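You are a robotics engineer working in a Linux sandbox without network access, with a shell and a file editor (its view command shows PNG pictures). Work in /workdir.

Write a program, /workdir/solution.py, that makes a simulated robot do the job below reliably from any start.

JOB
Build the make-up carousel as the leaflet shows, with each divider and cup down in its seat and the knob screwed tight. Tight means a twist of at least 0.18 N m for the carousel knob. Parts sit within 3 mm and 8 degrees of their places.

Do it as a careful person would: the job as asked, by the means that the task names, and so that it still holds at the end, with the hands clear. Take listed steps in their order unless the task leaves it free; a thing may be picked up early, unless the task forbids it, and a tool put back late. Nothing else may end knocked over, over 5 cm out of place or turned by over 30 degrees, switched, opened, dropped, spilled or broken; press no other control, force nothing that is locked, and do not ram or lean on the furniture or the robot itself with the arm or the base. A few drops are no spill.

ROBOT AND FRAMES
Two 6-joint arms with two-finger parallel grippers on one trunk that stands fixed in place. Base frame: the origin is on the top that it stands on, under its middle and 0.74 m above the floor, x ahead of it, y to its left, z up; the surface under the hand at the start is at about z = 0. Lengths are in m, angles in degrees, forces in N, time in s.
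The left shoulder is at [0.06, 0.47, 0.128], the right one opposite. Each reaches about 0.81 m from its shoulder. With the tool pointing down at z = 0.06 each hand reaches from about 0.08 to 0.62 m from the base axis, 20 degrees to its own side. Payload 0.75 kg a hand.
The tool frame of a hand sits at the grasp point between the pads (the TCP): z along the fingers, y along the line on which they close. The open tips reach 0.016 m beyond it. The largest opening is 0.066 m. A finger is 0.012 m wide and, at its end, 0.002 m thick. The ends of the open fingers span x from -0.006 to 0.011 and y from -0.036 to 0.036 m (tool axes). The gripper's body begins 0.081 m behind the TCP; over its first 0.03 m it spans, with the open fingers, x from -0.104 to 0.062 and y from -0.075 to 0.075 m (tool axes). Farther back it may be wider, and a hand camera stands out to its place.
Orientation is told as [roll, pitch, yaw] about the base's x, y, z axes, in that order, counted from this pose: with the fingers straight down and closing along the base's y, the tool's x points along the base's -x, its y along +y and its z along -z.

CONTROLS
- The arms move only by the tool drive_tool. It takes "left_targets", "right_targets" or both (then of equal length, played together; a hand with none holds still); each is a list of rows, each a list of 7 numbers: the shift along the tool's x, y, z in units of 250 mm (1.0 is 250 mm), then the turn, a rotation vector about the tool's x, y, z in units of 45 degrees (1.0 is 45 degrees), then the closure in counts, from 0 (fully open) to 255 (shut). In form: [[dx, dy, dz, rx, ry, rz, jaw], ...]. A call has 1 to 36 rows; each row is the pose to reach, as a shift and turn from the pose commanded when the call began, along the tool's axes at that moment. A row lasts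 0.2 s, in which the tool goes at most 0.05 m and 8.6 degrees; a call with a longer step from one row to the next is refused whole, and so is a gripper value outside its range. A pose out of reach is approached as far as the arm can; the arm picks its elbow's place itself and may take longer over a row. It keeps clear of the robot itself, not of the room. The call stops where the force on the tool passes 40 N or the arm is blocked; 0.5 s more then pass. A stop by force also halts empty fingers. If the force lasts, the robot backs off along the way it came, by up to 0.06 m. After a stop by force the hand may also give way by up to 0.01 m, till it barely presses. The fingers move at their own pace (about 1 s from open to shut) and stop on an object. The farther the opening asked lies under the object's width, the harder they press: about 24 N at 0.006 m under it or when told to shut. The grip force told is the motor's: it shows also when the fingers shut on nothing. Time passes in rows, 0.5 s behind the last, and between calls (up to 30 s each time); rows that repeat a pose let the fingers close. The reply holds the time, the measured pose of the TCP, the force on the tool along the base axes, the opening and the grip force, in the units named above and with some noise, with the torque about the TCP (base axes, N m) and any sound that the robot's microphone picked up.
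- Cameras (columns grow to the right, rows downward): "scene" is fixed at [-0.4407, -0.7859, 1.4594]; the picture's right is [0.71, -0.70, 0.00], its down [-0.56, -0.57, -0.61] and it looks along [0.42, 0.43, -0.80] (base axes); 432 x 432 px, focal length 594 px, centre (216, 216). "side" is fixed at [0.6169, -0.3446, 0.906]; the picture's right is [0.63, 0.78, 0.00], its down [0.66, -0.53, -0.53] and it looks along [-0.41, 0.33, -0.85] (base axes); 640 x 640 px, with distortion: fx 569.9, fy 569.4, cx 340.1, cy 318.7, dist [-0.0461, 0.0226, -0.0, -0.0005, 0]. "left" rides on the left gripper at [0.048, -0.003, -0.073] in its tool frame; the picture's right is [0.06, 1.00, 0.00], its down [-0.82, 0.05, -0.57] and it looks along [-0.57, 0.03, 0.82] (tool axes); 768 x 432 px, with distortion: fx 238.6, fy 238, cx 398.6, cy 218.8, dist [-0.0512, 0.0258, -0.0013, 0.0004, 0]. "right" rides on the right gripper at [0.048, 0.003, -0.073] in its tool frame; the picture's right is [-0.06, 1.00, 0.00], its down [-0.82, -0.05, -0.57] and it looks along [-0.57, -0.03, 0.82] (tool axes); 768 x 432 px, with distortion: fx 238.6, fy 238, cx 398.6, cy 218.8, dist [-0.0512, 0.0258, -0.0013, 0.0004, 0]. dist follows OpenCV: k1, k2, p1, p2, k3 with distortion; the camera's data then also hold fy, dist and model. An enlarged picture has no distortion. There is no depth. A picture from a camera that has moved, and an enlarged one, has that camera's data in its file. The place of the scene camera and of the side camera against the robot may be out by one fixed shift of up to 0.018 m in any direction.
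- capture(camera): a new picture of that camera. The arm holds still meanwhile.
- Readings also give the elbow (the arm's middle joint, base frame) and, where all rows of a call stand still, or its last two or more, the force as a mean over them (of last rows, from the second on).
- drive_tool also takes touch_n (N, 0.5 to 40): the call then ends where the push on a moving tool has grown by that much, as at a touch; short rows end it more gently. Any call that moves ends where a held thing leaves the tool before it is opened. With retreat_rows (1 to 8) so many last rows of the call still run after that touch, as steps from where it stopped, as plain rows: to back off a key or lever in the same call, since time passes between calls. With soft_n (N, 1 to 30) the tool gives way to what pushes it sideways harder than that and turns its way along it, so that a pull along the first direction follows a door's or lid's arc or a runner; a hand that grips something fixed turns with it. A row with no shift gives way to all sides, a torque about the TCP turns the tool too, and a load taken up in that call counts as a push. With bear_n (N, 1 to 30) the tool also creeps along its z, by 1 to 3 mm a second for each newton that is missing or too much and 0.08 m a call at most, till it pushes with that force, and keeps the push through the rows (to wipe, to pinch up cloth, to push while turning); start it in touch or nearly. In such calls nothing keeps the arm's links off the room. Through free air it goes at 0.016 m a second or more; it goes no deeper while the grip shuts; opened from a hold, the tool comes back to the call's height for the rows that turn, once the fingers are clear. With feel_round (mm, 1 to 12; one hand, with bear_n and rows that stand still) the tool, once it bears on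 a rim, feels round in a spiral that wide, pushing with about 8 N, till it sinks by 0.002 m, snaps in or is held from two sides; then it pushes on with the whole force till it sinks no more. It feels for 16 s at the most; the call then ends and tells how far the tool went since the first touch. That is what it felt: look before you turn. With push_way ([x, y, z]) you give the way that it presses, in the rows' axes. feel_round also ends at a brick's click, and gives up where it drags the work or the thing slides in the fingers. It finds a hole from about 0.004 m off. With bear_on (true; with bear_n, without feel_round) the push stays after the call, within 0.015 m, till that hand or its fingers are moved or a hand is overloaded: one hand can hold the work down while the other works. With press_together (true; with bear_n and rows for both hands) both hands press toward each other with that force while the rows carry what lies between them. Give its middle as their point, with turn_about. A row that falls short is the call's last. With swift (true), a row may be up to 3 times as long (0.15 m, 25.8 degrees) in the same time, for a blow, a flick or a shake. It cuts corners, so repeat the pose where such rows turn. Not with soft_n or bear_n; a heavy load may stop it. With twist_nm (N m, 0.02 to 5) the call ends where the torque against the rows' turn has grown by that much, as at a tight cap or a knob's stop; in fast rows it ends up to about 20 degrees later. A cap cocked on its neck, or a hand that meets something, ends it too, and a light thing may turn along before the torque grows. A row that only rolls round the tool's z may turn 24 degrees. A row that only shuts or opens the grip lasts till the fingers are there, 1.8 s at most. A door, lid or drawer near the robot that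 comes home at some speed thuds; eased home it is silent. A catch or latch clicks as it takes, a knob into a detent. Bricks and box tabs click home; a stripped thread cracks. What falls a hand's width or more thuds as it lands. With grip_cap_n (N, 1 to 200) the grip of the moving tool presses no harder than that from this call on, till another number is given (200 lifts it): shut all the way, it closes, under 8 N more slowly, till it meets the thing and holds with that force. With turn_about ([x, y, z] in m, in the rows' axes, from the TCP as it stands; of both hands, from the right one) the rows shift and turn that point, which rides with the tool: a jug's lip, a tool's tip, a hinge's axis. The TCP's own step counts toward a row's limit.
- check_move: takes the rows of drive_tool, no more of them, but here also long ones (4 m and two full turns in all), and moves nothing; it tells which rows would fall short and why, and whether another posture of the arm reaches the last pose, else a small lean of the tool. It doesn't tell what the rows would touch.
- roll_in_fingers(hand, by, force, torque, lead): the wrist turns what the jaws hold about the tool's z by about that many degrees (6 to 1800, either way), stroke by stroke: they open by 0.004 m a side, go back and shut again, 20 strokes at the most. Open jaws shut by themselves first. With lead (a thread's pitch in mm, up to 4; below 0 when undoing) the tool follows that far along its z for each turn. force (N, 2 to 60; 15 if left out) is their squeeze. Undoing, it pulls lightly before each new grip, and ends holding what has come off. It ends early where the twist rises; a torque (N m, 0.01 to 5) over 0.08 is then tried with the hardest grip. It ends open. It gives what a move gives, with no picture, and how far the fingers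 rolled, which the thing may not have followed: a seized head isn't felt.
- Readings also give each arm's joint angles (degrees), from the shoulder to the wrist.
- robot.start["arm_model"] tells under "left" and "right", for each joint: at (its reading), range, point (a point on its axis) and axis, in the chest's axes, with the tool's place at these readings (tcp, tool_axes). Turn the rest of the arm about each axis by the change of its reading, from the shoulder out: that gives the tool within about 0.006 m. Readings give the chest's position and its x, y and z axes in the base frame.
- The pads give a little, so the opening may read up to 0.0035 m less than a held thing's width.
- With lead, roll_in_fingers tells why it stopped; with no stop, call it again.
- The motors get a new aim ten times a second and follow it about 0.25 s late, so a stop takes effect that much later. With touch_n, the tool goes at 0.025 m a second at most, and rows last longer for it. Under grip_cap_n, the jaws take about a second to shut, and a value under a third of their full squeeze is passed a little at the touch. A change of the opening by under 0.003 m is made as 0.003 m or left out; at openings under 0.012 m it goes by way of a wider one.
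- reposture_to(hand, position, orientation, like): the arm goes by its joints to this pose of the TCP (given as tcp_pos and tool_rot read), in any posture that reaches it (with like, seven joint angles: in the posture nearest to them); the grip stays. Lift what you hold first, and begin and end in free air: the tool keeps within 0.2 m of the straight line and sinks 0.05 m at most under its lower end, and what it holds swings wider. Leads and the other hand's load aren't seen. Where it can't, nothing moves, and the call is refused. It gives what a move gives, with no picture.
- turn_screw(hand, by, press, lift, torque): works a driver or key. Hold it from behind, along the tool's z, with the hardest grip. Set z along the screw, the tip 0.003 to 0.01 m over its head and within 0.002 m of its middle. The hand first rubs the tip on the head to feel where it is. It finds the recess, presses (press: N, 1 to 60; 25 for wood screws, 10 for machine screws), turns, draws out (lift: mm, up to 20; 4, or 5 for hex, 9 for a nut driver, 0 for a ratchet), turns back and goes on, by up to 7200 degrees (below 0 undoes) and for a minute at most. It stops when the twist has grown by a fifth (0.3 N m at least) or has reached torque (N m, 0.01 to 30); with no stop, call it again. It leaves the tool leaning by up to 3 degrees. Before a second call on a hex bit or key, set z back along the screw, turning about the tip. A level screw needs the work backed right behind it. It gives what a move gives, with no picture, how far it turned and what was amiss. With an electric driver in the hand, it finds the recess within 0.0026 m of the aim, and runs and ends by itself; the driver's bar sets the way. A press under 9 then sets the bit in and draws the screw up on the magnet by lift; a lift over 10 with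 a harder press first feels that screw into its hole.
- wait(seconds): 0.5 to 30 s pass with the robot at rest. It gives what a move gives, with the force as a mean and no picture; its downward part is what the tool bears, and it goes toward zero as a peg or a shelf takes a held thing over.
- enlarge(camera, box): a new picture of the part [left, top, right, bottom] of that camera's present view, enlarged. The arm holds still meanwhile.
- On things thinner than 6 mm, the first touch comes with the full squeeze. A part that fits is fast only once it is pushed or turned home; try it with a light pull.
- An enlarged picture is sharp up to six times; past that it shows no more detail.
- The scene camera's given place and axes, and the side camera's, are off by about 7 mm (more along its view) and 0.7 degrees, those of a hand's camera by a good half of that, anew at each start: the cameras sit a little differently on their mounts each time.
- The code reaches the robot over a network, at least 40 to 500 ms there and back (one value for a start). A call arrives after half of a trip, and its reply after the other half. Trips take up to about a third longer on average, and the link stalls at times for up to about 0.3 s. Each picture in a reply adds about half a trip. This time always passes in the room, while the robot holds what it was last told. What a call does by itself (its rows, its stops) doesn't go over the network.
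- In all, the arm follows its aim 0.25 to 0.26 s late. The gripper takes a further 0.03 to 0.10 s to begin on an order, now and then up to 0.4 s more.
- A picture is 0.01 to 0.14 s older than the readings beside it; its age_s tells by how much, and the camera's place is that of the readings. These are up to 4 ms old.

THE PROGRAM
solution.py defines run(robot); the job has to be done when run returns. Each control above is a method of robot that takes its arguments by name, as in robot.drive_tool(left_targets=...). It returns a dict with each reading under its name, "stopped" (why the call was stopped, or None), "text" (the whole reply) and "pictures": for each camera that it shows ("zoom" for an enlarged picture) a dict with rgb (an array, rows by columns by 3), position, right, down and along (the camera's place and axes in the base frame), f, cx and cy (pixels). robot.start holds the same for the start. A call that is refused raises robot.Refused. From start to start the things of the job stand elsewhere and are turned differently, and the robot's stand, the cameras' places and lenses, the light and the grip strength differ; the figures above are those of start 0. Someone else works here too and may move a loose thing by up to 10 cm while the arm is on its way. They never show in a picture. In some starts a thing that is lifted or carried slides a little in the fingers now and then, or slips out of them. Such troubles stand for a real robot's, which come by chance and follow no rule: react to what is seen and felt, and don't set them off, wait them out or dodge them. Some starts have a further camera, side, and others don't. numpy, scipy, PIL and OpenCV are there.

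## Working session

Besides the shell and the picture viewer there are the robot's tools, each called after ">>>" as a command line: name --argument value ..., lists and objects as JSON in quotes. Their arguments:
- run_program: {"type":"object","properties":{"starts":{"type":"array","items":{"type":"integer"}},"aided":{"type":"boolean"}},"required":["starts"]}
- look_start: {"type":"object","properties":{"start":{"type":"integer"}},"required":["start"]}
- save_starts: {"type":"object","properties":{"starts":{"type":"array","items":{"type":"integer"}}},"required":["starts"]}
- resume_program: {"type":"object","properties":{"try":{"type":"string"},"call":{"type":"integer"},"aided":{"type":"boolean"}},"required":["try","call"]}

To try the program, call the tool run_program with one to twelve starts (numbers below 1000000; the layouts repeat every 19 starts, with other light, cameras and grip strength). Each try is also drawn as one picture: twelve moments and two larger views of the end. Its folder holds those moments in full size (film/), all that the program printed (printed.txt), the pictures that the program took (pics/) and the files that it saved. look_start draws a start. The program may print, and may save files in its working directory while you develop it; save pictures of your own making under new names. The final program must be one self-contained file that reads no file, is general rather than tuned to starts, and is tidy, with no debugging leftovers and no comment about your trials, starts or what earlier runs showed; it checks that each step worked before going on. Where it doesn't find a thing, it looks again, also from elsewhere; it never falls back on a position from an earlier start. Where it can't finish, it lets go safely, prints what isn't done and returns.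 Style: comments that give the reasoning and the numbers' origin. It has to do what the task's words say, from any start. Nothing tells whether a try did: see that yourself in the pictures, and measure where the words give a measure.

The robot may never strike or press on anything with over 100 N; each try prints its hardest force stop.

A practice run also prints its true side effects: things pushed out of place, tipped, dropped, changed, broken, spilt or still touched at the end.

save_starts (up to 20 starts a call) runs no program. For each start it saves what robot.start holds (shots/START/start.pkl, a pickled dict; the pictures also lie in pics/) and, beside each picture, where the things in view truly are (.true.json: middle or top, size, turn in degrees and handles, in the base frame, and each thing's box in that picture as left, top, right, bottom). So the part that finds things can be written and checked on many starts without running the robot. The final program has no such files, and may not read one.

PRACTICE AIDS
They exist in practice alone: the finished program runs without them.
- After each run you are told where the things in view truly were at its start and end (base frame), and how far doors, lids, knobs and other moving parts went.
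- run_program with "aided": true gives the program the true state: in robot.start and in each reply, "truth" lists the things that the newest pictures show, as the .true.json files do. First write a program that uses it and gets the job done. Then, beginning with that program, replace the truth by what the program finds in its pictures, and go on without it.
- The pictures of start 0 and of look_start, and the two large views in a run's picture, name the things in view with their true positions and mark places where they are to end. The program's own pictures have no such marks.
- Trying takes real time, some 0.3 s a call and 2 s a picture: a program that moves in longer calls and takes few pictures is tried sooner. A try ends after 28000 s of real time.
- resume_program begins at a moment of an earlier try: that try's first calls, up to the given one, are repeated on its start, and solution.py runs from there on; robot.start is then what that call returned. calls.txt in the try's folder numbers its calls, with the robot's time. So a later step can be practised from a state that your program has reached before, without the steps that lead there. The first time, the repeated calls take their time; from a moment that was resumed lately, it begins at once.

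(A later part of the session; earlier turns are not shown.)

View /workdir/pics/o.png

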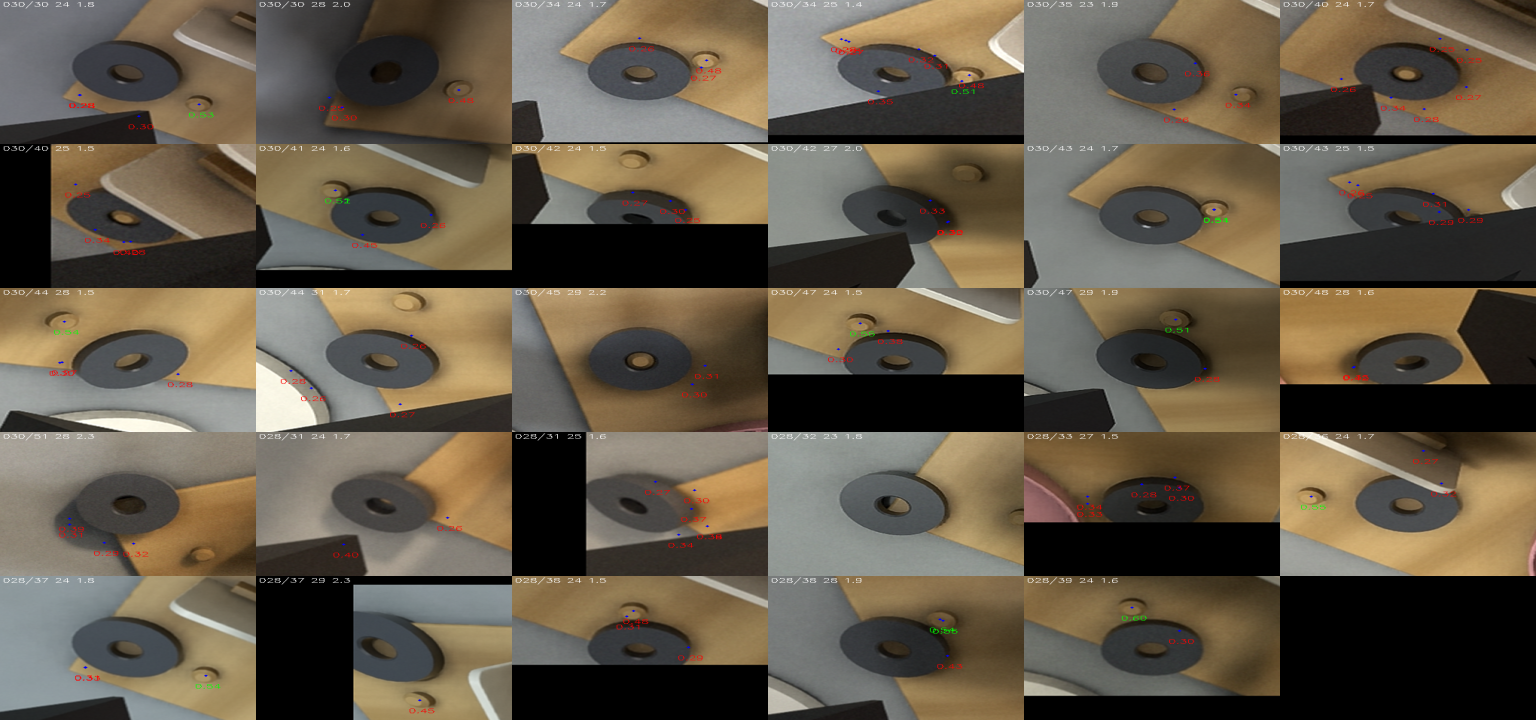

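```bash
cd /workdir; wc -l src/*.py; cat build.sh; cat src/1_geom.py src/2_shapes.py
```

```text
  107 src/1_geom.py
  280 src/2_shapes.py
  130 src/3_filter.py
  123 src/4_vision.py
  250 src/5_view.py
  287 src/6_arm.py
  150 src/7_job.py
  263 src/8_build.py
  179 src/9_run.py
 1769 total
#!/bin/bash
# build.sh [final] : joins src/*.py into solution.py, with the development tail unless "final"
cd /workdir; cat src/[0-9]*.py > solution.py; [ "$1" = final ] || cat dev/tail.py $1 >> solution.py
python3 -c "import sys; sys.dont_write_bytecode=True; import solution"
import contextlib
import functools
import itertools

import cv2
import numpy as np
from numpy.linalg import inv, norm
from scipy.spatial import ConvexHull
from scipy.spatial.transform import Rotation

# ---------------------------------------------------------------------------
# Poses (4 x 4 matrices, lengths in mm) and the arm's kinematics
# ---------------------------------------------------------------------------

DEG = np.pi / 180
IDENTITY = np.eye(4)


def pose(position=(0, 0, 0), rotation=np.eye(3)):
    T = IDENTITY.copy()
    T[:3, :3], T[:3, 3] = rotation, position
    return T


def shift(x=0.0, y=0.0, z=0.0):
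    return pose((x, y, z))


def turn(axis, angle):
    """A turn by `angle` radians about the axis 'x', 'y' or 'z'."""
    i, j = {'x': (1, 2), 'y': (2, 0), 'z': (0, 1)}[axis]
    T = IDENTITY.copy()
    T[i, i] = T[j, j] = np.cos(angle)
    T[j, i], T[i, j] = np.sin(angle), -np.sin(angle)
    return T


def from_vector(v):
    """The pose for a shift v[:3] and a rotation vector v[3:]."""
    return pose(v[:3], cv2.Rodrigues(np.array(v[3:], float))[0])


def to_vector(T):
    return np.r_[T[:3, 3], Rotation.from_matrix(T[:3, :3]).as_rotvec()]


def apply(T, points):
    return np.asarray(points) @ T[:3, :3].T + T[:3, 3]


def adjoint(T):
    """Carries a small motion (shift, turn) from T's own axes to the outer frame."""
    x, y, z = T[:3, 3]
    A = np.zeros((6, 6))
    A[:3, :3] = A[3:, 3:] = T[:3, :3]
    A[:3, 3:] = np.array([[0, -z, y], [z, 0, -x], [-y, x, 0]]) @ T[:3, :3]
    return A


def lean(T):
    """The angle between T's z axis and the z axis of the outer frame."""
    return np.arccos(np.clip(T[2, 2], -1, 1))


def bearing(vector):
    return np.arctan2(vector[1], vector[0])


def spread(xy, z, tilt, yaw):
    """Standard deviations of a pose in its own axes, from mm and degrees."""
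    return np.array([xy, xy, z, tilt * DEG, tilt * DEG, yaw * DEG])


FINGERS_DOWN = np.diag([-1.0, 1, -1, 1])
# From arm_model: the shoulders, and the lengths of upper arm, forearm and wrist to TCP.
SHOULDER = {'left': np.array([60.0, 470, 128]), 'right': np.array([60.0, -470, 128])}
UPPER_ARM, FOREARM, HAND_LENGTH = 305.94, 300.0, 199.7
JOINT_AXES = 'zyyzyz'


def joint_frames(q):
    """The frame of each joint, from the shoulder, for the joint angles q."""
    T, frames = IDENTITY, []
    for axis, angle, length in zip(JOINT_AXES, q, (0, 0, UPPER_ARM, FOREARM, 0, 0)):
        link = turn(axis, angle)
        link[2, 3] = length
        T = T @ link
        frames.append(T)
    return frames


def forward(q):
    """The tool's pose, from the shoulder."""
    return joint_frames(q)[-1] @ shift(z=HAND_LENGTH)


def inverse(T):
    """Joint angles, elbow up, for the tool pose T. Out of reach, the elbow is straight."""
    wrist = T[:3, 3] - T[:3, 2] * HAND_LENGTH
    cosine = (wrist @ wrist - UPPER_ARM**2 - FOREARM**2) / (2 * UPPER_ARM * FOREARM)
    waist, elbow = bearing(wrist), np.arccos(np.clip(cosine, -1, 1))
    shoulder = (np.arctan2(norm(wrist[:2]), wrist[2])
                - np.arctan2(FOREARM * np.sin(elbow), UPPER_ARM + FOREARM * np.cos(elbow)))
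    M = (turn('z', waist) @ turn('y', shoulder + elbow)).T[:3, :3] @ T[:3, :3]
    return np.array([waist, shoulder, elbow, np.arctan2(M[1, 2], M[0, 2]),
                     np.arccos(np.clip(M[2, 2], -1, 1)), np.arctan2(M[2, 1], -M[2, 0])])


# ---------------------------------------------------------------------------
# Shapes of the parts and of the hand
# ---------------------------------------------------------------------------

class Shape:
    """A part as sampled edges, to match with pictures, and solids, which hide what is behind.

    Its origin is the middle of its underside and z is its axis. Where an edge borders a narrow
    top face, `dark` points to the darker side: that tells apart two edges 2 mm from each other.
    """

    def __init__(self, colour, radius, height, symmetry):
        self.colour, self.radius, self.height = colour, radius, height
        self.symmetry = symmetry  # equal positions in one turn about z; 0 for a round part
        self.middle = np.array([0, 0, height / 2])
        self.reach = np.hypot(radius, height / 2)
        self.edges = np.zeros((0, 3, 3))  # per sample: point, tangent, dark
        self.barrels, self.solids = [], []

    def add(self, points, tangents, dark):
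        samples = np.stack(np.broadcast_arrays(points, tangents, dark), 1)
        self.edges = np.concatenate([self.edges, samples])

    def circle(self, radius, z, dark=0, at=(0, 0)):
        count = int(14 * np.sqrt(radius))
        angle = np.linspace(0, 2 * np.pi, count, endpoint=False)
        out = np.c_[np.cos(angle), np.sin(angle), np.zeros(count)]
        self.add(out * radius + [*at, z], np.cross([0, 0, 1], out), out * dark)

    def line(self, a, b, dark=(0, 0, 0), copies=1):
        """A straight edge, with copies evenly spaced round z."""
        a, b = np.array(a, float), np.array(b, float)
        points = np.linspace(a, b, int(2.4 * np.sqrt(norm(b - a))))
        for k in range(copies):
            R = turn('z', 2 * np.pi * k / copies)[:3, :3]
            self.add(points @ R.T, R @ (b - a) / norm(b - a), R @ dark)

    def square(self, half, z, dark=0):
        """The straight stretches of a square with rounded corners."""
        self.line((half, -0.75 * half, z), (half, 0.75 * half, z), (dark, 0, 0), copies=4)

    def tube(self, radius, low, high, bore=0, at=(0, 0), outline=False):
        self.solids.append((through_disc, np.array(at), radius, bore, low, high))
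        if outline:
            self.barrels.append((radius, low + 1.5, high - 1.5))

    def block(self, half, low, high, bore=0, at=(0, 0)):
        self.solids.append((through_rectangle, np.array(at), np.array(half), bore, low, high))

    def samples(self, eye):
        """The edge samples that the part itself leaves visible from `eye`."""
        found = [self.edges]
        for radius, low, high in self.barrels:
            graze = np.arccos(radius / max(radius, norm(eye[:2])))
            for angle in bearing(eye) + np.array([graze, -graze]):
                side = np.zeros((int(2.4 * np.sqrt(high - low)), 3, 3))
                side[:, 0, :2] = radius * np.cos(angle), radius * np.sin(angle)
                side[:, 0, 2], side[:, 1, 2] = np.linspace(low, high, len(side)), 1
                found.append(side)
        found = np.concatenate(found)
        return found[~self.hides(found[:, 0], eye)]

    def cloud(self):
        """Points about 5 mm apart on the edges and walls, to keep the hand away from."""
        points = [self.edges[:, 0]]
        for through, at, outer, _, low, high in self.solids:
            angle = np.linspace(0, 2 * np.pi, 8 + int(np.max(outer)), endpoint=False)
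            out = np.c_[np.cos(angle), np.sin(angle)] + 1e-6
            wall = at + out * through(0 * out, out, outer)[1][:, None]
            points += [np.c_[wall, np.full(len(wall), z)] for z in np.arange(high, low, -8)]
        points = np.concatenate(points)
        return points[np.unique(np.round(points / 4), axis=0, return_index=True)[1]]

    def hull(self):
        """A simple convex body round the part: its outermost points in 50 directions."""
        directions = [(np.cos(a), np.sin(a), z) for a in np.arange(12) * 30 * DEG
                      for z in (-2, -0.5, 0.5, 2)] + [(0, 0, 1), (0, 0, -1)]
        return Convex(self.cloud[np.unique((self.cloud @ np.transpose(directions)).argmax(0))])

    def hides(self, points, eye, grow=-0.25):
        """Which points lie behind a solid. Solids shrink a little so as not to hide their edges."""
        rays = eye - points
        rays[abs(rays) < 1e-6] = 1e-6
        hidden = np.zeros(len(points), bool)
        for through, at, outer, bore, low, high in self.solids:
            flat = points[:, :2] - at, rays[:, :2]
            enter, leave = through(*flat, outer + grow)
            ends = (np.array([[low - grow], [high + grow]]) - points[:, 2]) / rays[:, 2]
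            enter = np.maximum(np.maximum(enter, ends.min(0)), 0)
            leave = np.minimum(np.minimum(leave, ends.max(0)), 1)
            hit = enter < leave
            if bore:
                bore_enter, bore_leave = through(*flat, bore - grow)
                hit &= (bore_enter > enter) | (bore_leave < leave)
            hidden |= hit
        return hidden


def through_disc(start, ray, radius):
    """Where along each ray it enters and leaves a disc round the origin."""
    a, b = (ray * ray).sum(1), (start * ray).sum(1)
    root = np.sqrt(np.maximum(b * b - a * ((start * start).sum(1) - radius**2), 0))
    return (-b - root) / a, (-b + root) / a


def through_rectangle(start, ray, half):
    a, b = (-half - start) / ray, (half - start) / ray
    return np.minimum(a, b).max(1), np.maximum(a, b).min(1)


# The parts' measures are taken from enlarged pictures. Chamfered rims show 0.6 mm under the top.

def foot_shape():
    shape = Shape('white', 68, 51, 0)
    shape.circle(68, 0)
    shape.circle(66.2, 12, dark=1)
    shape.tube(66.2, 0, 12)
    shape.tube(6, 12, 50.5, outline=True)  # the pin
    shape.circle(4, 51)
    return shape


def ring_shape():
    shape = Shape('dark', 21, 9, 0)
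    for radius, z in (21, 0), (21, 9), (7.5, 9), (6.5, 8):
        shape.circle(radius, z)
    shape.tube(21, 0, 9, bore=7.5)
    shape.tube(21, 0, 8, bore=6.5)
    return shape


def tray_shape(radius, rim, height):
    """The floor and the rim, 2 mm wide, of the turntable, the cup tray and the dish."""
    shape = Shape('pink', radius, height, 4)
    shape.circle(radius, rim, dark=1)
    shape.circle(radius - 2.05, rim, dark=-1)
    shape.circle(radius, 0.3)
    shape.circle(radius - 2.05, FLOOR)
    shape.tube(radius, 0, rim, bore=radius - 2.05)
    shape.tube(radius, 0, FLOOR)
    return shape


def turntable_shape():
    shape = tray_shape(85, 15.4, 146)
    shape.circle(15.9, 29.4, dark=1)
    shape.tube(15.9, 13, 29.4, outline=True)
    for side in 1, -1:  # the rails of the four slots
        shape.line((19, side * 2.47, 13.6), (79, side * 2.47, 13.6), (0, -side, 0), copies=4)
        shape.line((19, side * 5.26, 13.6), (79, side * 5.26, 13.6), (0, side, 0), copies=4)
        shape.block((83, 1.4), 0, 13.6, at=(0, side * 3.87))
        shape.block((1.4, 83), 0, 13.6, at=(side * 3.87, 0))
    for low in 33, 81:  # the post
        shape.line((5.8, 5.8, low), (5.8, 5.8, low + 46), copies=4)
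    shape.square(4.5, 133, dark=1)
    shape.block((5.8, 5.8), 0, 131.5)
    shape.tube(2.95, 133, 146, outline=True)  # the stud
    shape.circle(2, 146)
    return shape


def with_hub(shape):
    """Adds the square hub of the cup tray and the dish."""
    shape.square(11.05, shape.height, dark=1)
    shape.square(6.25, shape.height, dark=-1)
    shape.line((10.5, 10.5, 5), (10.5, 10.5, shape.height - 1), copies=4)
    shape.block((10.5, 10.5), 0, shape.height, bore=6.25)
    return shape


def cup_tray_shape():
    shape = with_hub(tray_shape(74, 11.4, 20))
    for seat in itertools.product((SEAT, -SEAT), repeat=2):
        shape.circle(19.05, 12.6, dark=1, at=seat)
        shape.circle(16.6, 12.6, dark=-1, at=seat)
        shape.tube(19.05, 0, 12.6, bore=16.6, at=seat)
    return shape


def sleeve_shape():
    shape = Shape('cream', 15, 34, 4)
    for half, z in (11, 34), (7.3, 34), (6.3, 33), (11, 0), (7.3, 0), (6.3, 1):
        shape.square(half, z)
    shape.line((10.5, 10.5, 2), (10.5, 10.5, 32), copies=4)
    shape.block((10.5, 10.5), 0, 34, bore=7.3)
    shape.block((10.5, 10.5), 1, 33, bore=6.3)
    return shape


def divider_shape():
    shape = Shape('cream', 31.5, 58, 2)
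    for side in 1, -1:
        shape.line((side * 31.4, 1.9, 6), (side * 31.4, 1.9, 52), copies=2)
    for z in 0.2, 57.8:
        shape.line((-25, 1.9, z), (25, 1.9, z), copies=2)
    shape.block((31.4, 1.9), 0.2, 57.8)
    return shape


def cup_shape():
    shape = Shape('green', 16, 46, 0)
    shape.circle(16, 46, dark=1)
    shape.circle(14.4, 46, dark=-1)
    shape.circle(16, 1)
    shape.circle(14.4, FLOOR)
    shape.tube(16, 1, 46, bore=14.4, outline=True)
    shape.tube(15, 1, FLOOR)
    return shape


def knob_shape():
    shape = Shape('gold', 15, 31, 0)
    for radius, z in (10.4, 0), (10.4, 14.5), (15, 17.1), (15, 28.2):
        shape.circle(radius, z)
    shape.tube(10.4, 0, 16, outline=True)
    shape.tube(15, 17.1, 28.2, outline=True)
    shape.tube(10, 28, 30)  # the dome
    return shape


FLOOR = 3.0             # thickness of the trays' floors
SEAT = 50 / np.sqrt(2)  # the cups' seats lie 50 mm out, on the hub's diagonals
SHAPES = {'foot': foot_shape(), 'ring': ring_shape(), 'turntable': turntable_shape(),
          'sleeve': sleeve_shape(), 'divider': divider_shape(), 'cup tray': cup_tray_shape(),
          'cup': cup_shape(), 'dish': with_hub(tray_shape(28, 9.4, 16)), 'knob': knob_shape()}


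class Convex:
    """The convex hull of some corners, as the planes of its faces."""

    def __init__(self, corners):
        self.corners = np.array(corners, float)
        self.planes = np.unique(ConvexHull(self.corners).equations.round(4), axis=0)

    def heights(self, points):
        return points @ self.planes[:, :3].T + self.planes[:, 3]

    def distance(self, points):
        """Never more than the true distance; below zero inside."""
        return self.heights(points).max(1)

    def hides(self, points, eye, grow):
        start, end = self.heights(points) - grow, self.heights(eye) - grow
        with np.errstate(divide='ignore', invalid='ignore'):
            crossing = start / (start - end)
        enter = np.where(start > 0, np.where(end > 0, 2, crossing), 0).max(1)
        return enter < np.where((start <= 0) & (end > 0), crossing, 1).min(1)


def box(x, y, z):
    return Convex(list(itertools.product(x, y, z)))


# The hand in its tool frame, within the envelope of the robot's description, as pictures show it.
TIP = 16.0
OPEN = 66.0
HAND_BODY = [box((-24, 24), (-77, 77), (-120, -79)),     # rail
             box((-44, 27), (-26, 26), (-140, -80)),     # housing
             box((-116, -44), (-25, 25), (-136, -82)),   # box on the far side
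             box((-32, 32), (-32, 32), (-230, -140))]    # wrist
HAND_CAMERA = box((20, 63), (-12, 12), (-98, -71))
# A finger is a wedge. Each section is z, the ends in x, and its inner and outer face from the pad.
FINGER_SECTIONS = [(TIP, -6.5, 6.5, 0, 3), (-40, -24, 20, 5, 25), (-54, -28, 28, 6, 26),
                   (-80, -24, 24, 6, 26)]
FINGERS = {sign: [Convex([(x, sign * y, z) for z, x0, x1, y0, y1 in pair
                          for x in (x0, x1) for y in (y0, y1)])
                  for pair in zip(FINGER_SECTIONS, FINGER_SECTIONS[1:])] for sign in (1, -1)}


def finger_bodies(gap):
    """The convex pieces of both fingers, each with its offset in the tool frame."""
    return [(piece, np.array([0, sign * gap / 2, 0])) for sign in (1, -1) for piece in FINGERS[sign]]


def hand_bodies(gap):
    return finger_bodies(gap) + [(body, np.zeros(3)) for body in HAND_BODY + [HAND_CAMERA]]
```

```bash
cd /workdir; cat src/3_filter.py src/4_vision.py
```

```text
# ---------------------------------------------------------------------------
# What is where: one Kalman filter over the arms' errors and all parts' poses
# ---------------------------------------------------------------------------

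class Scene:
    """Holds the frames, six unknowns each, and their joint covariance."""

    def __init__(self):
        self.frames, self.parts, self.arms = [], [], []
        self.covariance = np.zeros((0, 0))

    def enlist(self, frame):
        self.frames.append(frame)
        self.covariance = np.pad(self.covariance, (0, 6))
        return slice(len(self.covariance) - 6, len(self.covariance))

    def known(self, but=()):
        return [part for part in self.parts if part.is_known() and part not in but]

    def relative(self, frame, other):
        """The pose of `other` in `frame`, and how the unknowns move it, in its own axes."""
        (A, moves_a), (B, moves_b) = frame.locate(), other.locate()
        return inv(A) @ B, adjoint(inv(B)) @ (moves_b - moves_a)

    def expect(self, camera, part):
        T, H = self.relative(camera, part)
        return T, H @ self.covariance @ H.T

    def update(self, camera, part, T, A, b, limit=np.inf):
        """Takes in the equations A x = b of a fit at T, unless they surprise beyond `limit`."""
        expected, H = self.relative(camera, part)
        PH = self.covariance @ H.T
        damping = inv(np.eye(6) + A @ H @ PH)
        push = damping @ (b + A @ to_vector(inv(expected) @ T))
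        if push @ H @ PH @ push > limit:
            return False
        step = PH @ push
        self.covariance -= PH @ damping @ A @ PH.T
        self.covariance = (self.covariance + self.covariance.T) / 2
        for frame in self.frames:
            if frame.T is not None:
                frame.nudge(step[frame.slots])
        return True


class Frame:
    """A pose T in a parent frame (None for the room), with its uncertainty in the scene."""

    def __init__(self, scene, parent, T, sigma):
        self.scene, self.slots = scene, scene.enlist(self)
        self.reset(parent, T, sigma)

    def reset(self, parent, T, sigma):
        """Forgets what was known of this frame."""
        self.parent, self.T, self.sigma = parent, T, sigma
        self.scene.covariance[self.slots] = self.scene.covariance[:, self.slots] = 0
        self.loosen(sigma)

    def loosen(self, sigma):
        self.scene.covariance[self.slots, self.slots] += np.diag(sigma**2)

    def nudge(self, step):
        self.T = self.T @ from_vector(step)

    def is_known(self):
        return self.T is not None and (self.parent is None or self.parent.is_known())

    def place(self):
        """The pose in the room."""
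        return self.T if self.parent is None else self.parent.place() @ self.T

    def locate(self):
        """The pose in the room, and the small motion that each unknown gives it."""
        if self.parent is None:
            T, moves = self.T, np.zeros((6, len(self.scene.covariance)))
        else:
            T, moves = self.parent.locate()
            T = T @ self.T
        moves[:, self.slots] = adjoint(T)
        return T, moves


class Joints(Frame):
    """The arm from shoulder to tool. Its unknowns are the offsets of the six joints' readings."""

    def __init__(self, scene, base, sigma):
        super().__init__(scene, base, IDENTITY, sigma)
        self.offsets = self.q = np.zeros(6)

    def set(self, q):
        self.q, self.T = q, forward(q + self.offsets)

    def nudge(self, step):
        self.offsets = self.offsets + step
        self.set(self.q)

    def locate(self):
        base, moves = self.parent.locate()
        frames = joint_frames(self.q + self.offsets)
        moves[:, self.slots] = np.transpose([adjoint(base @ T)[:, 3 + 'xyz'.index(axis)]
                                             for T, axis in zip(frames, JOINT_AXES)])
        return base @ self.T, moves


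class Part(Frame):
    """A part of the carousel. Its parent is the room, a tool, or the part that it sits on."""

    def __init__(self, scene, kind):
        self.kind, self.shape = kind, SHAPES[kind]
        super().__init__(scene, None, None, np.zeros(6))
        self.trust = self.score = 0  # the sum of the scores of its fits, and the last of them
        self.last_place = self.seat = None
        scene.parts.append(self)

    def loosen(self, sigma):
        """A round part's turn about its axis neither shows nor matters, so it stays as it is."""
        super().loosen(sigma if self.shape.symmetry else np.r_[sigma[:5], 0])

    def lose(self):
        self.trust, self.last_place = 0, self.middle()
        self.reset(None, None, np.zeros(6))

    def middle(self):
        return apply(self.place(), self.shape.middle)

    def hand_over(self, parent, sigma):
        """Keeps the part where it is, but ties it to another parent."""
        self.reset(parent, inv(parent.place()) @ self.place() if parent else self.place(), sigma)


# ---------------------------------------------------------------------------
# Matching a shape's edges with a picture
# ---------------------------------------------------------------------------

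# Brightness and two colour differences; the latter count more, as shadows leave them alone.
CHANNELS = np.array([[1 / 3, 1 / 3, 1 / 3], [2, -2, 0], [0, -1.5, 1.5]], np.float32)
CLEAR_EDGE = 0.05  # relative change per pixel of an edge that stands well out of the grain


def camera_pose(picture):
    axes = np.c_[picture['right'], picture['down'], picture['along']]
    return pose(1000 * np.array(picture['position']), Rotation.from_matrix(axes).as_matrix())


class Image:
    """An enlarged picture, which has no distortion. Poses here are in the camera's axes."""

    def __init__(self, picture):
        self.rgb = cv2.GaussianBlur(picture['rgb'].astype(np.float32), (0, 0), 0.7)
        self.f = picture['f']
        self.centre = np.array([picture['cx'], picture['cy']]) - 0.5
        self.size = np.array(self.rgb.shape[1::-1])
        self.cells = {}

    def project(self, points):
        return self.f * points[..., :2] / np.maximum(points[..., 2:], 1) + self.centre

    def inside(self, pixels, margin=4):
        return ((pixels > margin) & (pixels < self.size - margin)).all(-1)

    def trace(self, samples, T):
        """Each sample's pixel, and the normal of its edge there, pointing to the dark side."""
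        points = apply(T, samples[:, 0])
        pixels = self.project(points)
        along, dark = (self.project(points + 0.1 * samples[:, k] @ T[:3, :3].T) - pixels
                       for k in (1, 2))
        normals = along[:, ::-1] * [1, -1] / (norm(along, axis=1)[:, None] + 1e-9)
        return pixels, normals * np.where((normals * dark).sum(1) < 0, -1, 1)[:, None]

    def find_edges(self, samples, T, reach):
        """Per sample: the edge found within `reach` px, its normal, offset and clearness (0..1)."""
        pixels, normals = self.trace(samples, T)
        steps = np.arange(-reach - 1, reach + 1.1, 0.5)
        across = pixels[:, None] + steps[:, None] * normals[:, None]
        profile = 0
        for k in (-1.5, 0, 1.5):
            at = (across + k * normals[:, None, ::-1] * [1, -1]).astype(np.float32)
            profile += cv2.remap(self.rgb, at, None, cv2.INTER_LINEAR,
                                 borderMode=cv2.BORDER_REPLICATE) / 3
        slope = (profile[:, 2:] - profile[:, :-2]) / (profile.mean(1, keepdims=True) + 12)
        slope, steps = slope @ CHANNELS.T, steps[1:-1]
        slope[samples[:, 2].any(1)[:, None] & (slope[..., 0] > 0), 0] = 0
        strength = norm(slope, axis=2)
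        before, here, after = strength[:, :-2], strength[:, 1:-1], strength[:, 2:]
        peaks = here * ((here > before) & (here >= after))
        best = (np.sqrt(peaks) * np.exp(-0.85 * (steps[1:-1] / reach)**2)).argmax(1)
        a, b, c, peak = (v[np.arange(len(best)), best] for v in (before, here, after, peaks))
        offset = steps[best + 1] + 0.25 * (a - c) / np.minimum(a - 2 * b + c, -1e-6) * (peak > 0)
        clear = np.clip((peak / CLEAR_EDGE - 0.25) / 0.75, 0, 1)
        return pixels + offset[:, None] * normals, normals, offset, clear

    def equations(self, points, edges, T, tolerance):
        """The normal equations A x = b for the motion x that lays the points on their edges."""
        found, normals, _, clear = edges
        seen = apply(T, points)
        miss = ((found - self.project(seen)) * normals).sum(1)
        pull = np.c_[normals, -(normals * seen[:, :2]).sum(1) / seen[:, 2]] * self.f / seen[:, 2:]
        pull = pull @ T[:3, :3]
        J = np.c_[pull, np.cross(points, pull)]
        weighted = J.T * clear / (1 + (miss / tolerance)**2)**2
        return weighted @ J, weighted @ miss

    def fit(self, samples, T, expected, information, reaches):
        """Moves the pose T onto the picture's edges, held weakly to the `expected` pose."""
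        for reach in reaches:
            edges = self.find_edges(samples, T, reach)
            for _ in range(3):
                A, b = self.equations(samples[:, 0], edges, T, reach / 2)
                trust = min(1, 3 / reach)**2  # far matches are often the wrong edge
                b = trust * b + information @ to_vector(inv(T) @ expected)
                T = T @ from_vector(np.linalg.solve(trust * A + information, b))
        return T

    def support(self, samples, T):
        """The share of the samples that lie on an edge of the picture."""
        _, _, offset, clear = self.find_edges(samples, T, 3)
        return np.mean(clear * np.exp(-(offset / 1.3)**2))

    def directions(self):
        """For eight directions of the normal: how clear an edge of that direction is, per pixel."""
        level = cv2.blur(self.rgb, (9, 9)) + 12
        dx, dy = ((cv2.Sobel(self.rgb, -1, *order, scale=1 / 8) / level) @ CHANNELS.T
                  for order in ((1, 0), (0, 1)))
        cos2, sin2 = (cv2.GaussianBlur(v.sum(2), (0, 0), 1) for v in (dx**2 - dy**2, 2 * dx * dy))
        energy = np.hypot(cos2, sin2) + 1e-9
        clear = np.clip(np.sqrt(energy) / CLEAR_EDGE - 0.3, 0, 1)
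        return [clear * np.maximum((cos2 * np.cos(a) + sin2 * np.sin(a)) / energy, 0)**2
                for a in np.arange(8, dtype=np.float32) * np.float32(np.pi / 4)]

    def coarse(self, cell):
        """The same in cells of so many pixels, which forgives an edge for being a cell off."""
        if cell not in self.cells:
            kernel = np.ones((cell + 1, cell + 1))
            self.cells[cell] = np.array([
                cv2.GaussianBlur(cv2.dilate(layer, kernel)[::cell, ::cell], (0, 0), 0.6)
                for layer in self.directions])
        return self.cells[cell]

    def slide(self, samples, T, cell, reach):
        """Shifts the samples' outline by up to `reach` px: the best match, and the pose for it."""
        layers = self.coarse(cell)
        pixels, normals = self.trace(samples[::1 + len(samples) // 150], T)
        layer = np.round(np.arctan2(normals[:, 1], normals[:, 0]) * 8 / np.pi).astype(int) % 8
        steps = np.arange(-int(reach / cell + 1), int(reach / cell + 1) + 1)
        columns, rows = (np.clip(np.round(pixels[:, k, None] / cell).astype(int) + steps,
                                 0, layers.shape[2 - k] - 1) for k in (0, 1))
        match = layers[layer[:, None, None], rows[:, :, None], columns[:, None, :]].mean(0)
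        row, column = np.unravel_index(match.argmax(), match.shape)
        depth = apply(T, samples[:, 0].mean(0))[2]
        return match[row, column], shift(*steps[[column, row]] * cell * depth / self.f) @ T
```

```bash
cd /workdir; cat src/5_view.py
```

```text
# ---------------------------------------------------------------------------
# Following and finding parts in a hand camera's picture
# ---------------------------------------------------------------------------

BOARD = 6.0        # thickness of the boards that most parts stand on
GOOD_FIT = 0.55    # a right fit has 0.7 to 0.95 of its samples on edges, a wrong one under 0.5
SURE_FIT = 0.68
SURPRISE = 40      # chi-square (6 degrees of freedom) beyond which a part has moved
SHAPE_SLACK, MOVED = spread(0.4, 0.4, 0.3, 0.3), spread(5, 5, 5, 5)
# Fixed random directions, to try a fit from several sides of an uncertain pose.
SCATTER = np.random.default_rng(0).normal(size=(24, 6))


def colour_mask(rgb, colour):
    """Grey, cream and wood lie on one line of hues; pink and green lie off it, gold beyond."""
    level = np.log(rgb + 6)
    yellow = level[..., 1] - level[..., 2]
    red = level[..., 0] - level[..., 1] - yellow / 2
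    if colour == 'pink':
        return (red > 0.13) & (yellow < 0.3)
    if colour == 'green':
        return (red < -0.13) & (level[..., 1] > level[..., 0] + 0.05)
    if colour == 'gold':
        return yellow > 0.56
    return (abs(red) < 0.13) & (yellow < (0.25 if colour == 'dark' else 0.36))


def resting(shape, T):
    """T moved so that the part lies on z = 0, with its middle over the origin."""
    x, y, _ = apply(T, shape.middle)
    return shift(-x, -y, -apply(T, shape.cloud)[:, 2].min()) @ T


@functools.cache
def rest_poses(kind):
    """The ways in which a part may lie: upright, leaning on a board's edge, or fallen over."""
    shape = SHAPES[kind]
    period = 360 // shape.symmetry if shape.symmetry else 1
    attitudes = [(0, 0, yaw) for yaw in range(0, period, 15)]
    if shape.radius < 30:
        attitudes += itertools.product(range(0, 360, 60), [15], range(0, period, 23))
    fallen = {'sleeve': (180, 90, 68), 'cup': (360, 90), 'knob': (360, 76)}
    span, *tilts = fallen.get(kind, (0,))
    attitudes += itertools.product(range(0, span, 18), tilts, [0])
    poses = [turn('z', way * DEG) @ turn('y', tilt * DEG) @ turn('z', yaw * DEG)
             for way, tilt, yaw in attitudes]
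    if kind == 'divider':
        poses += [turn('z', yaw * DEG) @ turn('x', 90 * DEG) for yaw in range(0, 180, 15)]
    return [resting(shape, T) for T in poses]


def in_work_area(points):
    """The stretch of table before the robot and short of the leaflet, which shows parts too."""
    return (points[..., 0] > 0) & (points[..., 0] < 520) & (abs(points[..., 1]) < 560)


class View(Image):
    """A picture of an arm's camera. It must be used up before that arm moves on."""

    def __init__(self, arm, picture):
        super().__init__(picture)
        self.arm, self.scene, self.camera = arm, arm.scene, arm.camera
        self.masks = {}

    def unobstructed(self, points, own=None):
        """Which points show: in the picture, and behind no hand and no part but `own`."""
        free = self.inside(self.project(points)) & (points[:, 2] > 20)
        to_camera = inv(self.camera.place())
        rays = points / norm(points, axis=1)[:, None]
        for part in self.scene.known(but=[own]):
            T = to_camera @ part.place()
            middle = apply(T, part.shape.middle)
            near = free & (norm(np.cross(rays, middle), axis=1) < part.shape.reach)
            if near.any():
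                free[near] = ~part.shape.hides(apply(inv(T), points[near]), inv(T)[:3, 3])
        for arm in self.scene.arms:
            T = inv(to_camera @ arm.tool.place())
            bodies = finger_bodies(arm.gap) if arm is self.arm else hand_bodies(arm.gap)
            for body, offset in bodies:
                free &= ~body.hides(apply(T, points) - offset, T[:3, 3] - offset, grow=0.7)
        return free

    def visible(self, shape, T, own=None):
        samples, place = shape.samples(inv(T)[:3, 3]), self.camera.place() @ T
        if shape is SHAPES['divider'] and place[2, 3] < 20 and lean(place) < 30 * DEG:
            samples = samples[samples[:, 0, 2] > 10]  # the rails on its board hide the rest
        return samples[self.unobstructed(apply(T, samples[:, 0]), own)]

    def coverage(self, shape, T, own=None):
        """The share of the part's near side that nothing else hides."""
        return self.unobstructed(apply(T, shape.samples(inv(T)[:3, 3])[:, 0]), own).mean()

    def colour_share(self, shape, T):
        """How much of the part's visible surface has the part's colour."""
        eye, mask = inv(T)[:3, 3], self.mask(shape.colour)
        if shape.colour == 'cream':
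            heights = apply(self.camera.place() @ T, shape.cloud)[:, 2]
            points = shape.cloud[heights > heights.max() - 4]
            mask = cv2.dilate(mask.astype(np.uint8), np.ones((5, 5)))
        else:
            points = 0.85 * shape.cloud[::1 + len(shape.cloud) // 120] + 0.15 * shape.middle
            points = points[shape.hides(eye + 1.5 * (points - eye), eye, grow=0)]
        points = apply(T, points)
        points = points[self.unobstructed(points * (1 - 5 / norm(eye)))]
        columns, rows = self.project(points).round().astype(int).T
        return mask[rows, columns].sum() / (len(points) + 1)

    def mask(self, colour):
        if colour not in self.masks:
            self.masks[colour] = colour_mask(self.rgb, colour)
            if colour == 'cream':  # facing up, it has far more blue than table or wood round it
                blue = self.rgb[..., 2]
                half = int(np.clip(10 * self.f / self.camera.place()[2, 3], 10, 40))
                around = cv2.medianBlur(blue[::4, ::4].astype(np.uint8), 2 * half + 1)
                self.masks[colour] &= blue > 1.22 * cv2.resize(around, self.size) + 3
        return self.masks[colour]

    def scale(self, shape, T):
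        """Pixels per mm at the part."""
        return self.f / max(apply(T, shape.middle)[2], 40)

    def refine(self, shape, T, expected, covariance, reach, own=None):
        """Fits from T, narrowing down from `reach` px. Gives a score (0..1) and the pose."""
        information = inv(covariance)
        for reaches in [reach * 0.65**k for k in range(8) if reach * 0.65**k > 3.5], [3, 2], None:
            samples = self.visible(shape, T, own)
            if len(samples) < 20:
                return 0, T
            if reaches is not None:
                T = self.fit(samples, T, expected, information, reaches)
        # A few samples match by chance more easily than many.
        return self.support(samples, T) * len(samples) / (len(samples) + 8), T

    def match(self, part, expected, covariance):
        """The best fit of a part near its expected pose."""
        shape = part.shape
        samples = self.visible(shape, expected, part)
        if len(samples) < 20:
            return None, expected
        poses = [expected @ from_vector(v) for v in SCATTER @ np.linalg.cholesky(covariance).T]
        pixels = self.project(np.array([apply(T, samples[:, 0]) for T in poses]))
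        doubt = np.sqrt(pixels.var(0).sum(1).mean())
        cell = int(np.clip(doubt / 5, 1, 6))
        slid = sorted((self.slide(samples, T, cell, min(2 * doubt, 14 * cell))
                       for T in [expected] + poses), key=lambda result: -result[0])
        fits = [self.refine(shape, T, expected, covariance, reach, part)
                for T, reach in [(expected, min(2 + 2 * doubt, 10)), (slid[0][1], 3 + 3 * cell)]
                + [(T, 2 + 2 * cell) for _, T in slid[1:3]]]

        def merit(result):
            miss = to_vector(inv(expected) @ result[1])
            return result[0] - 0.002 * miss @ np.linalg.solve(covariance, miss)
        return max(fits, key=merit)

    def measure(self, part, T):
        """The equations of the fit at T, weakened for errors that all its samples share."""
        samples = self.visible(part.shape, T, part)
        A, b = self.equations(samples[:, 0], self.find_edges(samples, T, 2), T, 1)
        # The shapes are good to 0.15 mm. An error in size reads as one in distance.
        size = np.sqrt(samples[:, 0].var(0).sum())
        depth = inv(T)[:3, 3] * 0.1 / size
        shared = np.diag(np.r_[np.full(3, 0.15), np.full(3, 0.1 / size + 0.03 * DEG)]**2)
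        shared[:3, :3] += np.outer(depth, depth)
        weaken = inv(np.eye(6) + A @ shared)
        return T, weaken @ A, weaken @ b

    def track(self, part):
        """Updates a known part. True: seen. False: not where it should be. None: out of sight."""
        expected, covariance = self.scene.expect(self.camera, part)
        score, T = self.match(part, expected, covariance + np.diag(SHAPE_SLACK**2))
        if score is None:
            return None
        # A middling fit may be partly on the wrong edges, or the part has slid. A wider search
        # meets more false fits, the more so with few samples, and has to be clearly better. For a
        # held part it is left to the camera on that hand, which sees it close up.
        if score < SURE_FIT and part.parent not in (arm.tool for arm in self.scene.arms
                                                    if arm is not self.arm):
            wide = 0, expected
            for _ in range(2):
                again = self.match(part, wide[1], covariance + np.diag(MOVED**2))
                wide = again if (again[0] or 0) > wide[0] else wide
            samples = len(self.visible(part.shape, wide[1], part))
            if wide[0] > max(score, GOOD_FIT) + 0.05 + 3 / (samples + 1):
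                score, T = wide
        if score > GOOD_FIT:
            self.take(part, T, score)
        return score > GOOD_FIT

    def take(self, part, T, score):
        self.measurement = self.measure(part, T)
        self.surprised = not self.scene.update(self.camera, part, *self.measurement, SURPRISE)
        if self.surprised:
            part.loosen(MOVED)
            self.scene.update(self.camera, part, *self.measurement)
        part.trust, part.score = part.trust + score, score

    def seeds(self, shape, count):
        """Places in the room, at the part's height, that show its colour and edges all round."""
        camera = self.camera.place()
        pixels = np.mgrid[4:self.size[0]:4, 4:self.size[1]:4].reshape(2, -1).T
        rays = np.c_[(pixels - self.centre) / self.f, np.ones(len(pixels))]
        height = min(shape.height / 2, 20) + BOARD / 2
        depth = (camera[2, 3] - height) / np.maximum(-rays @ camera[2, :3], 0.3)
        places = apply(camera, rays * depth[:, None])
        radius = shape.radius * self.f / depth

        def window_mean(layer, size):
            total = cv2.integral(layer.astype(np.float32))
            (x0, y0), (x1, y1) = (np.clip(pixels + side * size[:, None], 0, self.size).astype(int).T
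                                  for side in (-1, 1))
            return (total[y1, x1] - total[y0, x1] - total[y1, x0] + total[y0, x0]) / (2 * size)**2

        edges = [window_mean(layer, 1.4 * radius) * radius for layer in self.directions]
        cornered = np.minimum(edges[:4], edges[4:]).max(0)
        coloured = window_mean(self.mask(shape.colour), 0.7 * radius)
        coloured *= 3 if shape.colour == 'cream' else 1  # only its narrow top face counts
        promise = coloured * np.minimum(cornered, 1.2) * (coloured > 0.25) * in_work_area(places)
        hopeful = np.flatnonzero(promise > 0.1)
        hopeful = hopeful[self.unobstructed((rays * depth[:, None])[hopeful])]
        found = []
        while len(hopeful) and len(found) < count:
            found.append(places[hopeful[promise[hopeful].argmax()]])
            hopeful = hopeful[norm(places[hopeful] - found[-1], axis=1) > shape.radius]
        return found

    def search(self, kind):
        """The fits of a whole part lying in any way anywhere in the picture, best first."""
        shape, to_camera = SHAPES[kind], inv(self.camera.place())
        guesses = []
        for x, y, _ in self.seeds(shape, 3 if shape.radius > 50 else 20):
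            here = []
            for rest in rest_poses(kind):
                T = to_camera @ shift(x, y, BOARD / 2) @ rest
                radius = shape.radius * self.scale(shape, T)
                cell = int(np.clip(round(radius / 14), 1, 10))
                here.append((*self.slide(shape.samples(inv(T)[:3, 3]), T, cell, 0.8 * radius), cell))
            guesses += sorted(here, key=lambda guess: -guess[0])[:3]

        def credit(T):
            # A fallen part has more ways to match by chance than a standing one.
            standing = abs((self.camera.place() @ T)[2, 2]) > 0.85
            return (min(1, self.colour_share(shape, T) / 0.6)
                    * min(1, self.coverage(shape, T) / 0.8) * (1 if standing else 0.9))

        fits = []
        for _, T, cell in sorted(guesses, key=lambda guess: -guess[0] * credit(guess[1]))[:24]:
            score, T = self.refine(shape, T, T, np.diag(spread(8, 8, 8, 10)**2), 3 + 2.5 * cell)
            fits.append((score * credit(T), T))
        return sorted(fits, key=lambda fit: -fit[0])
```

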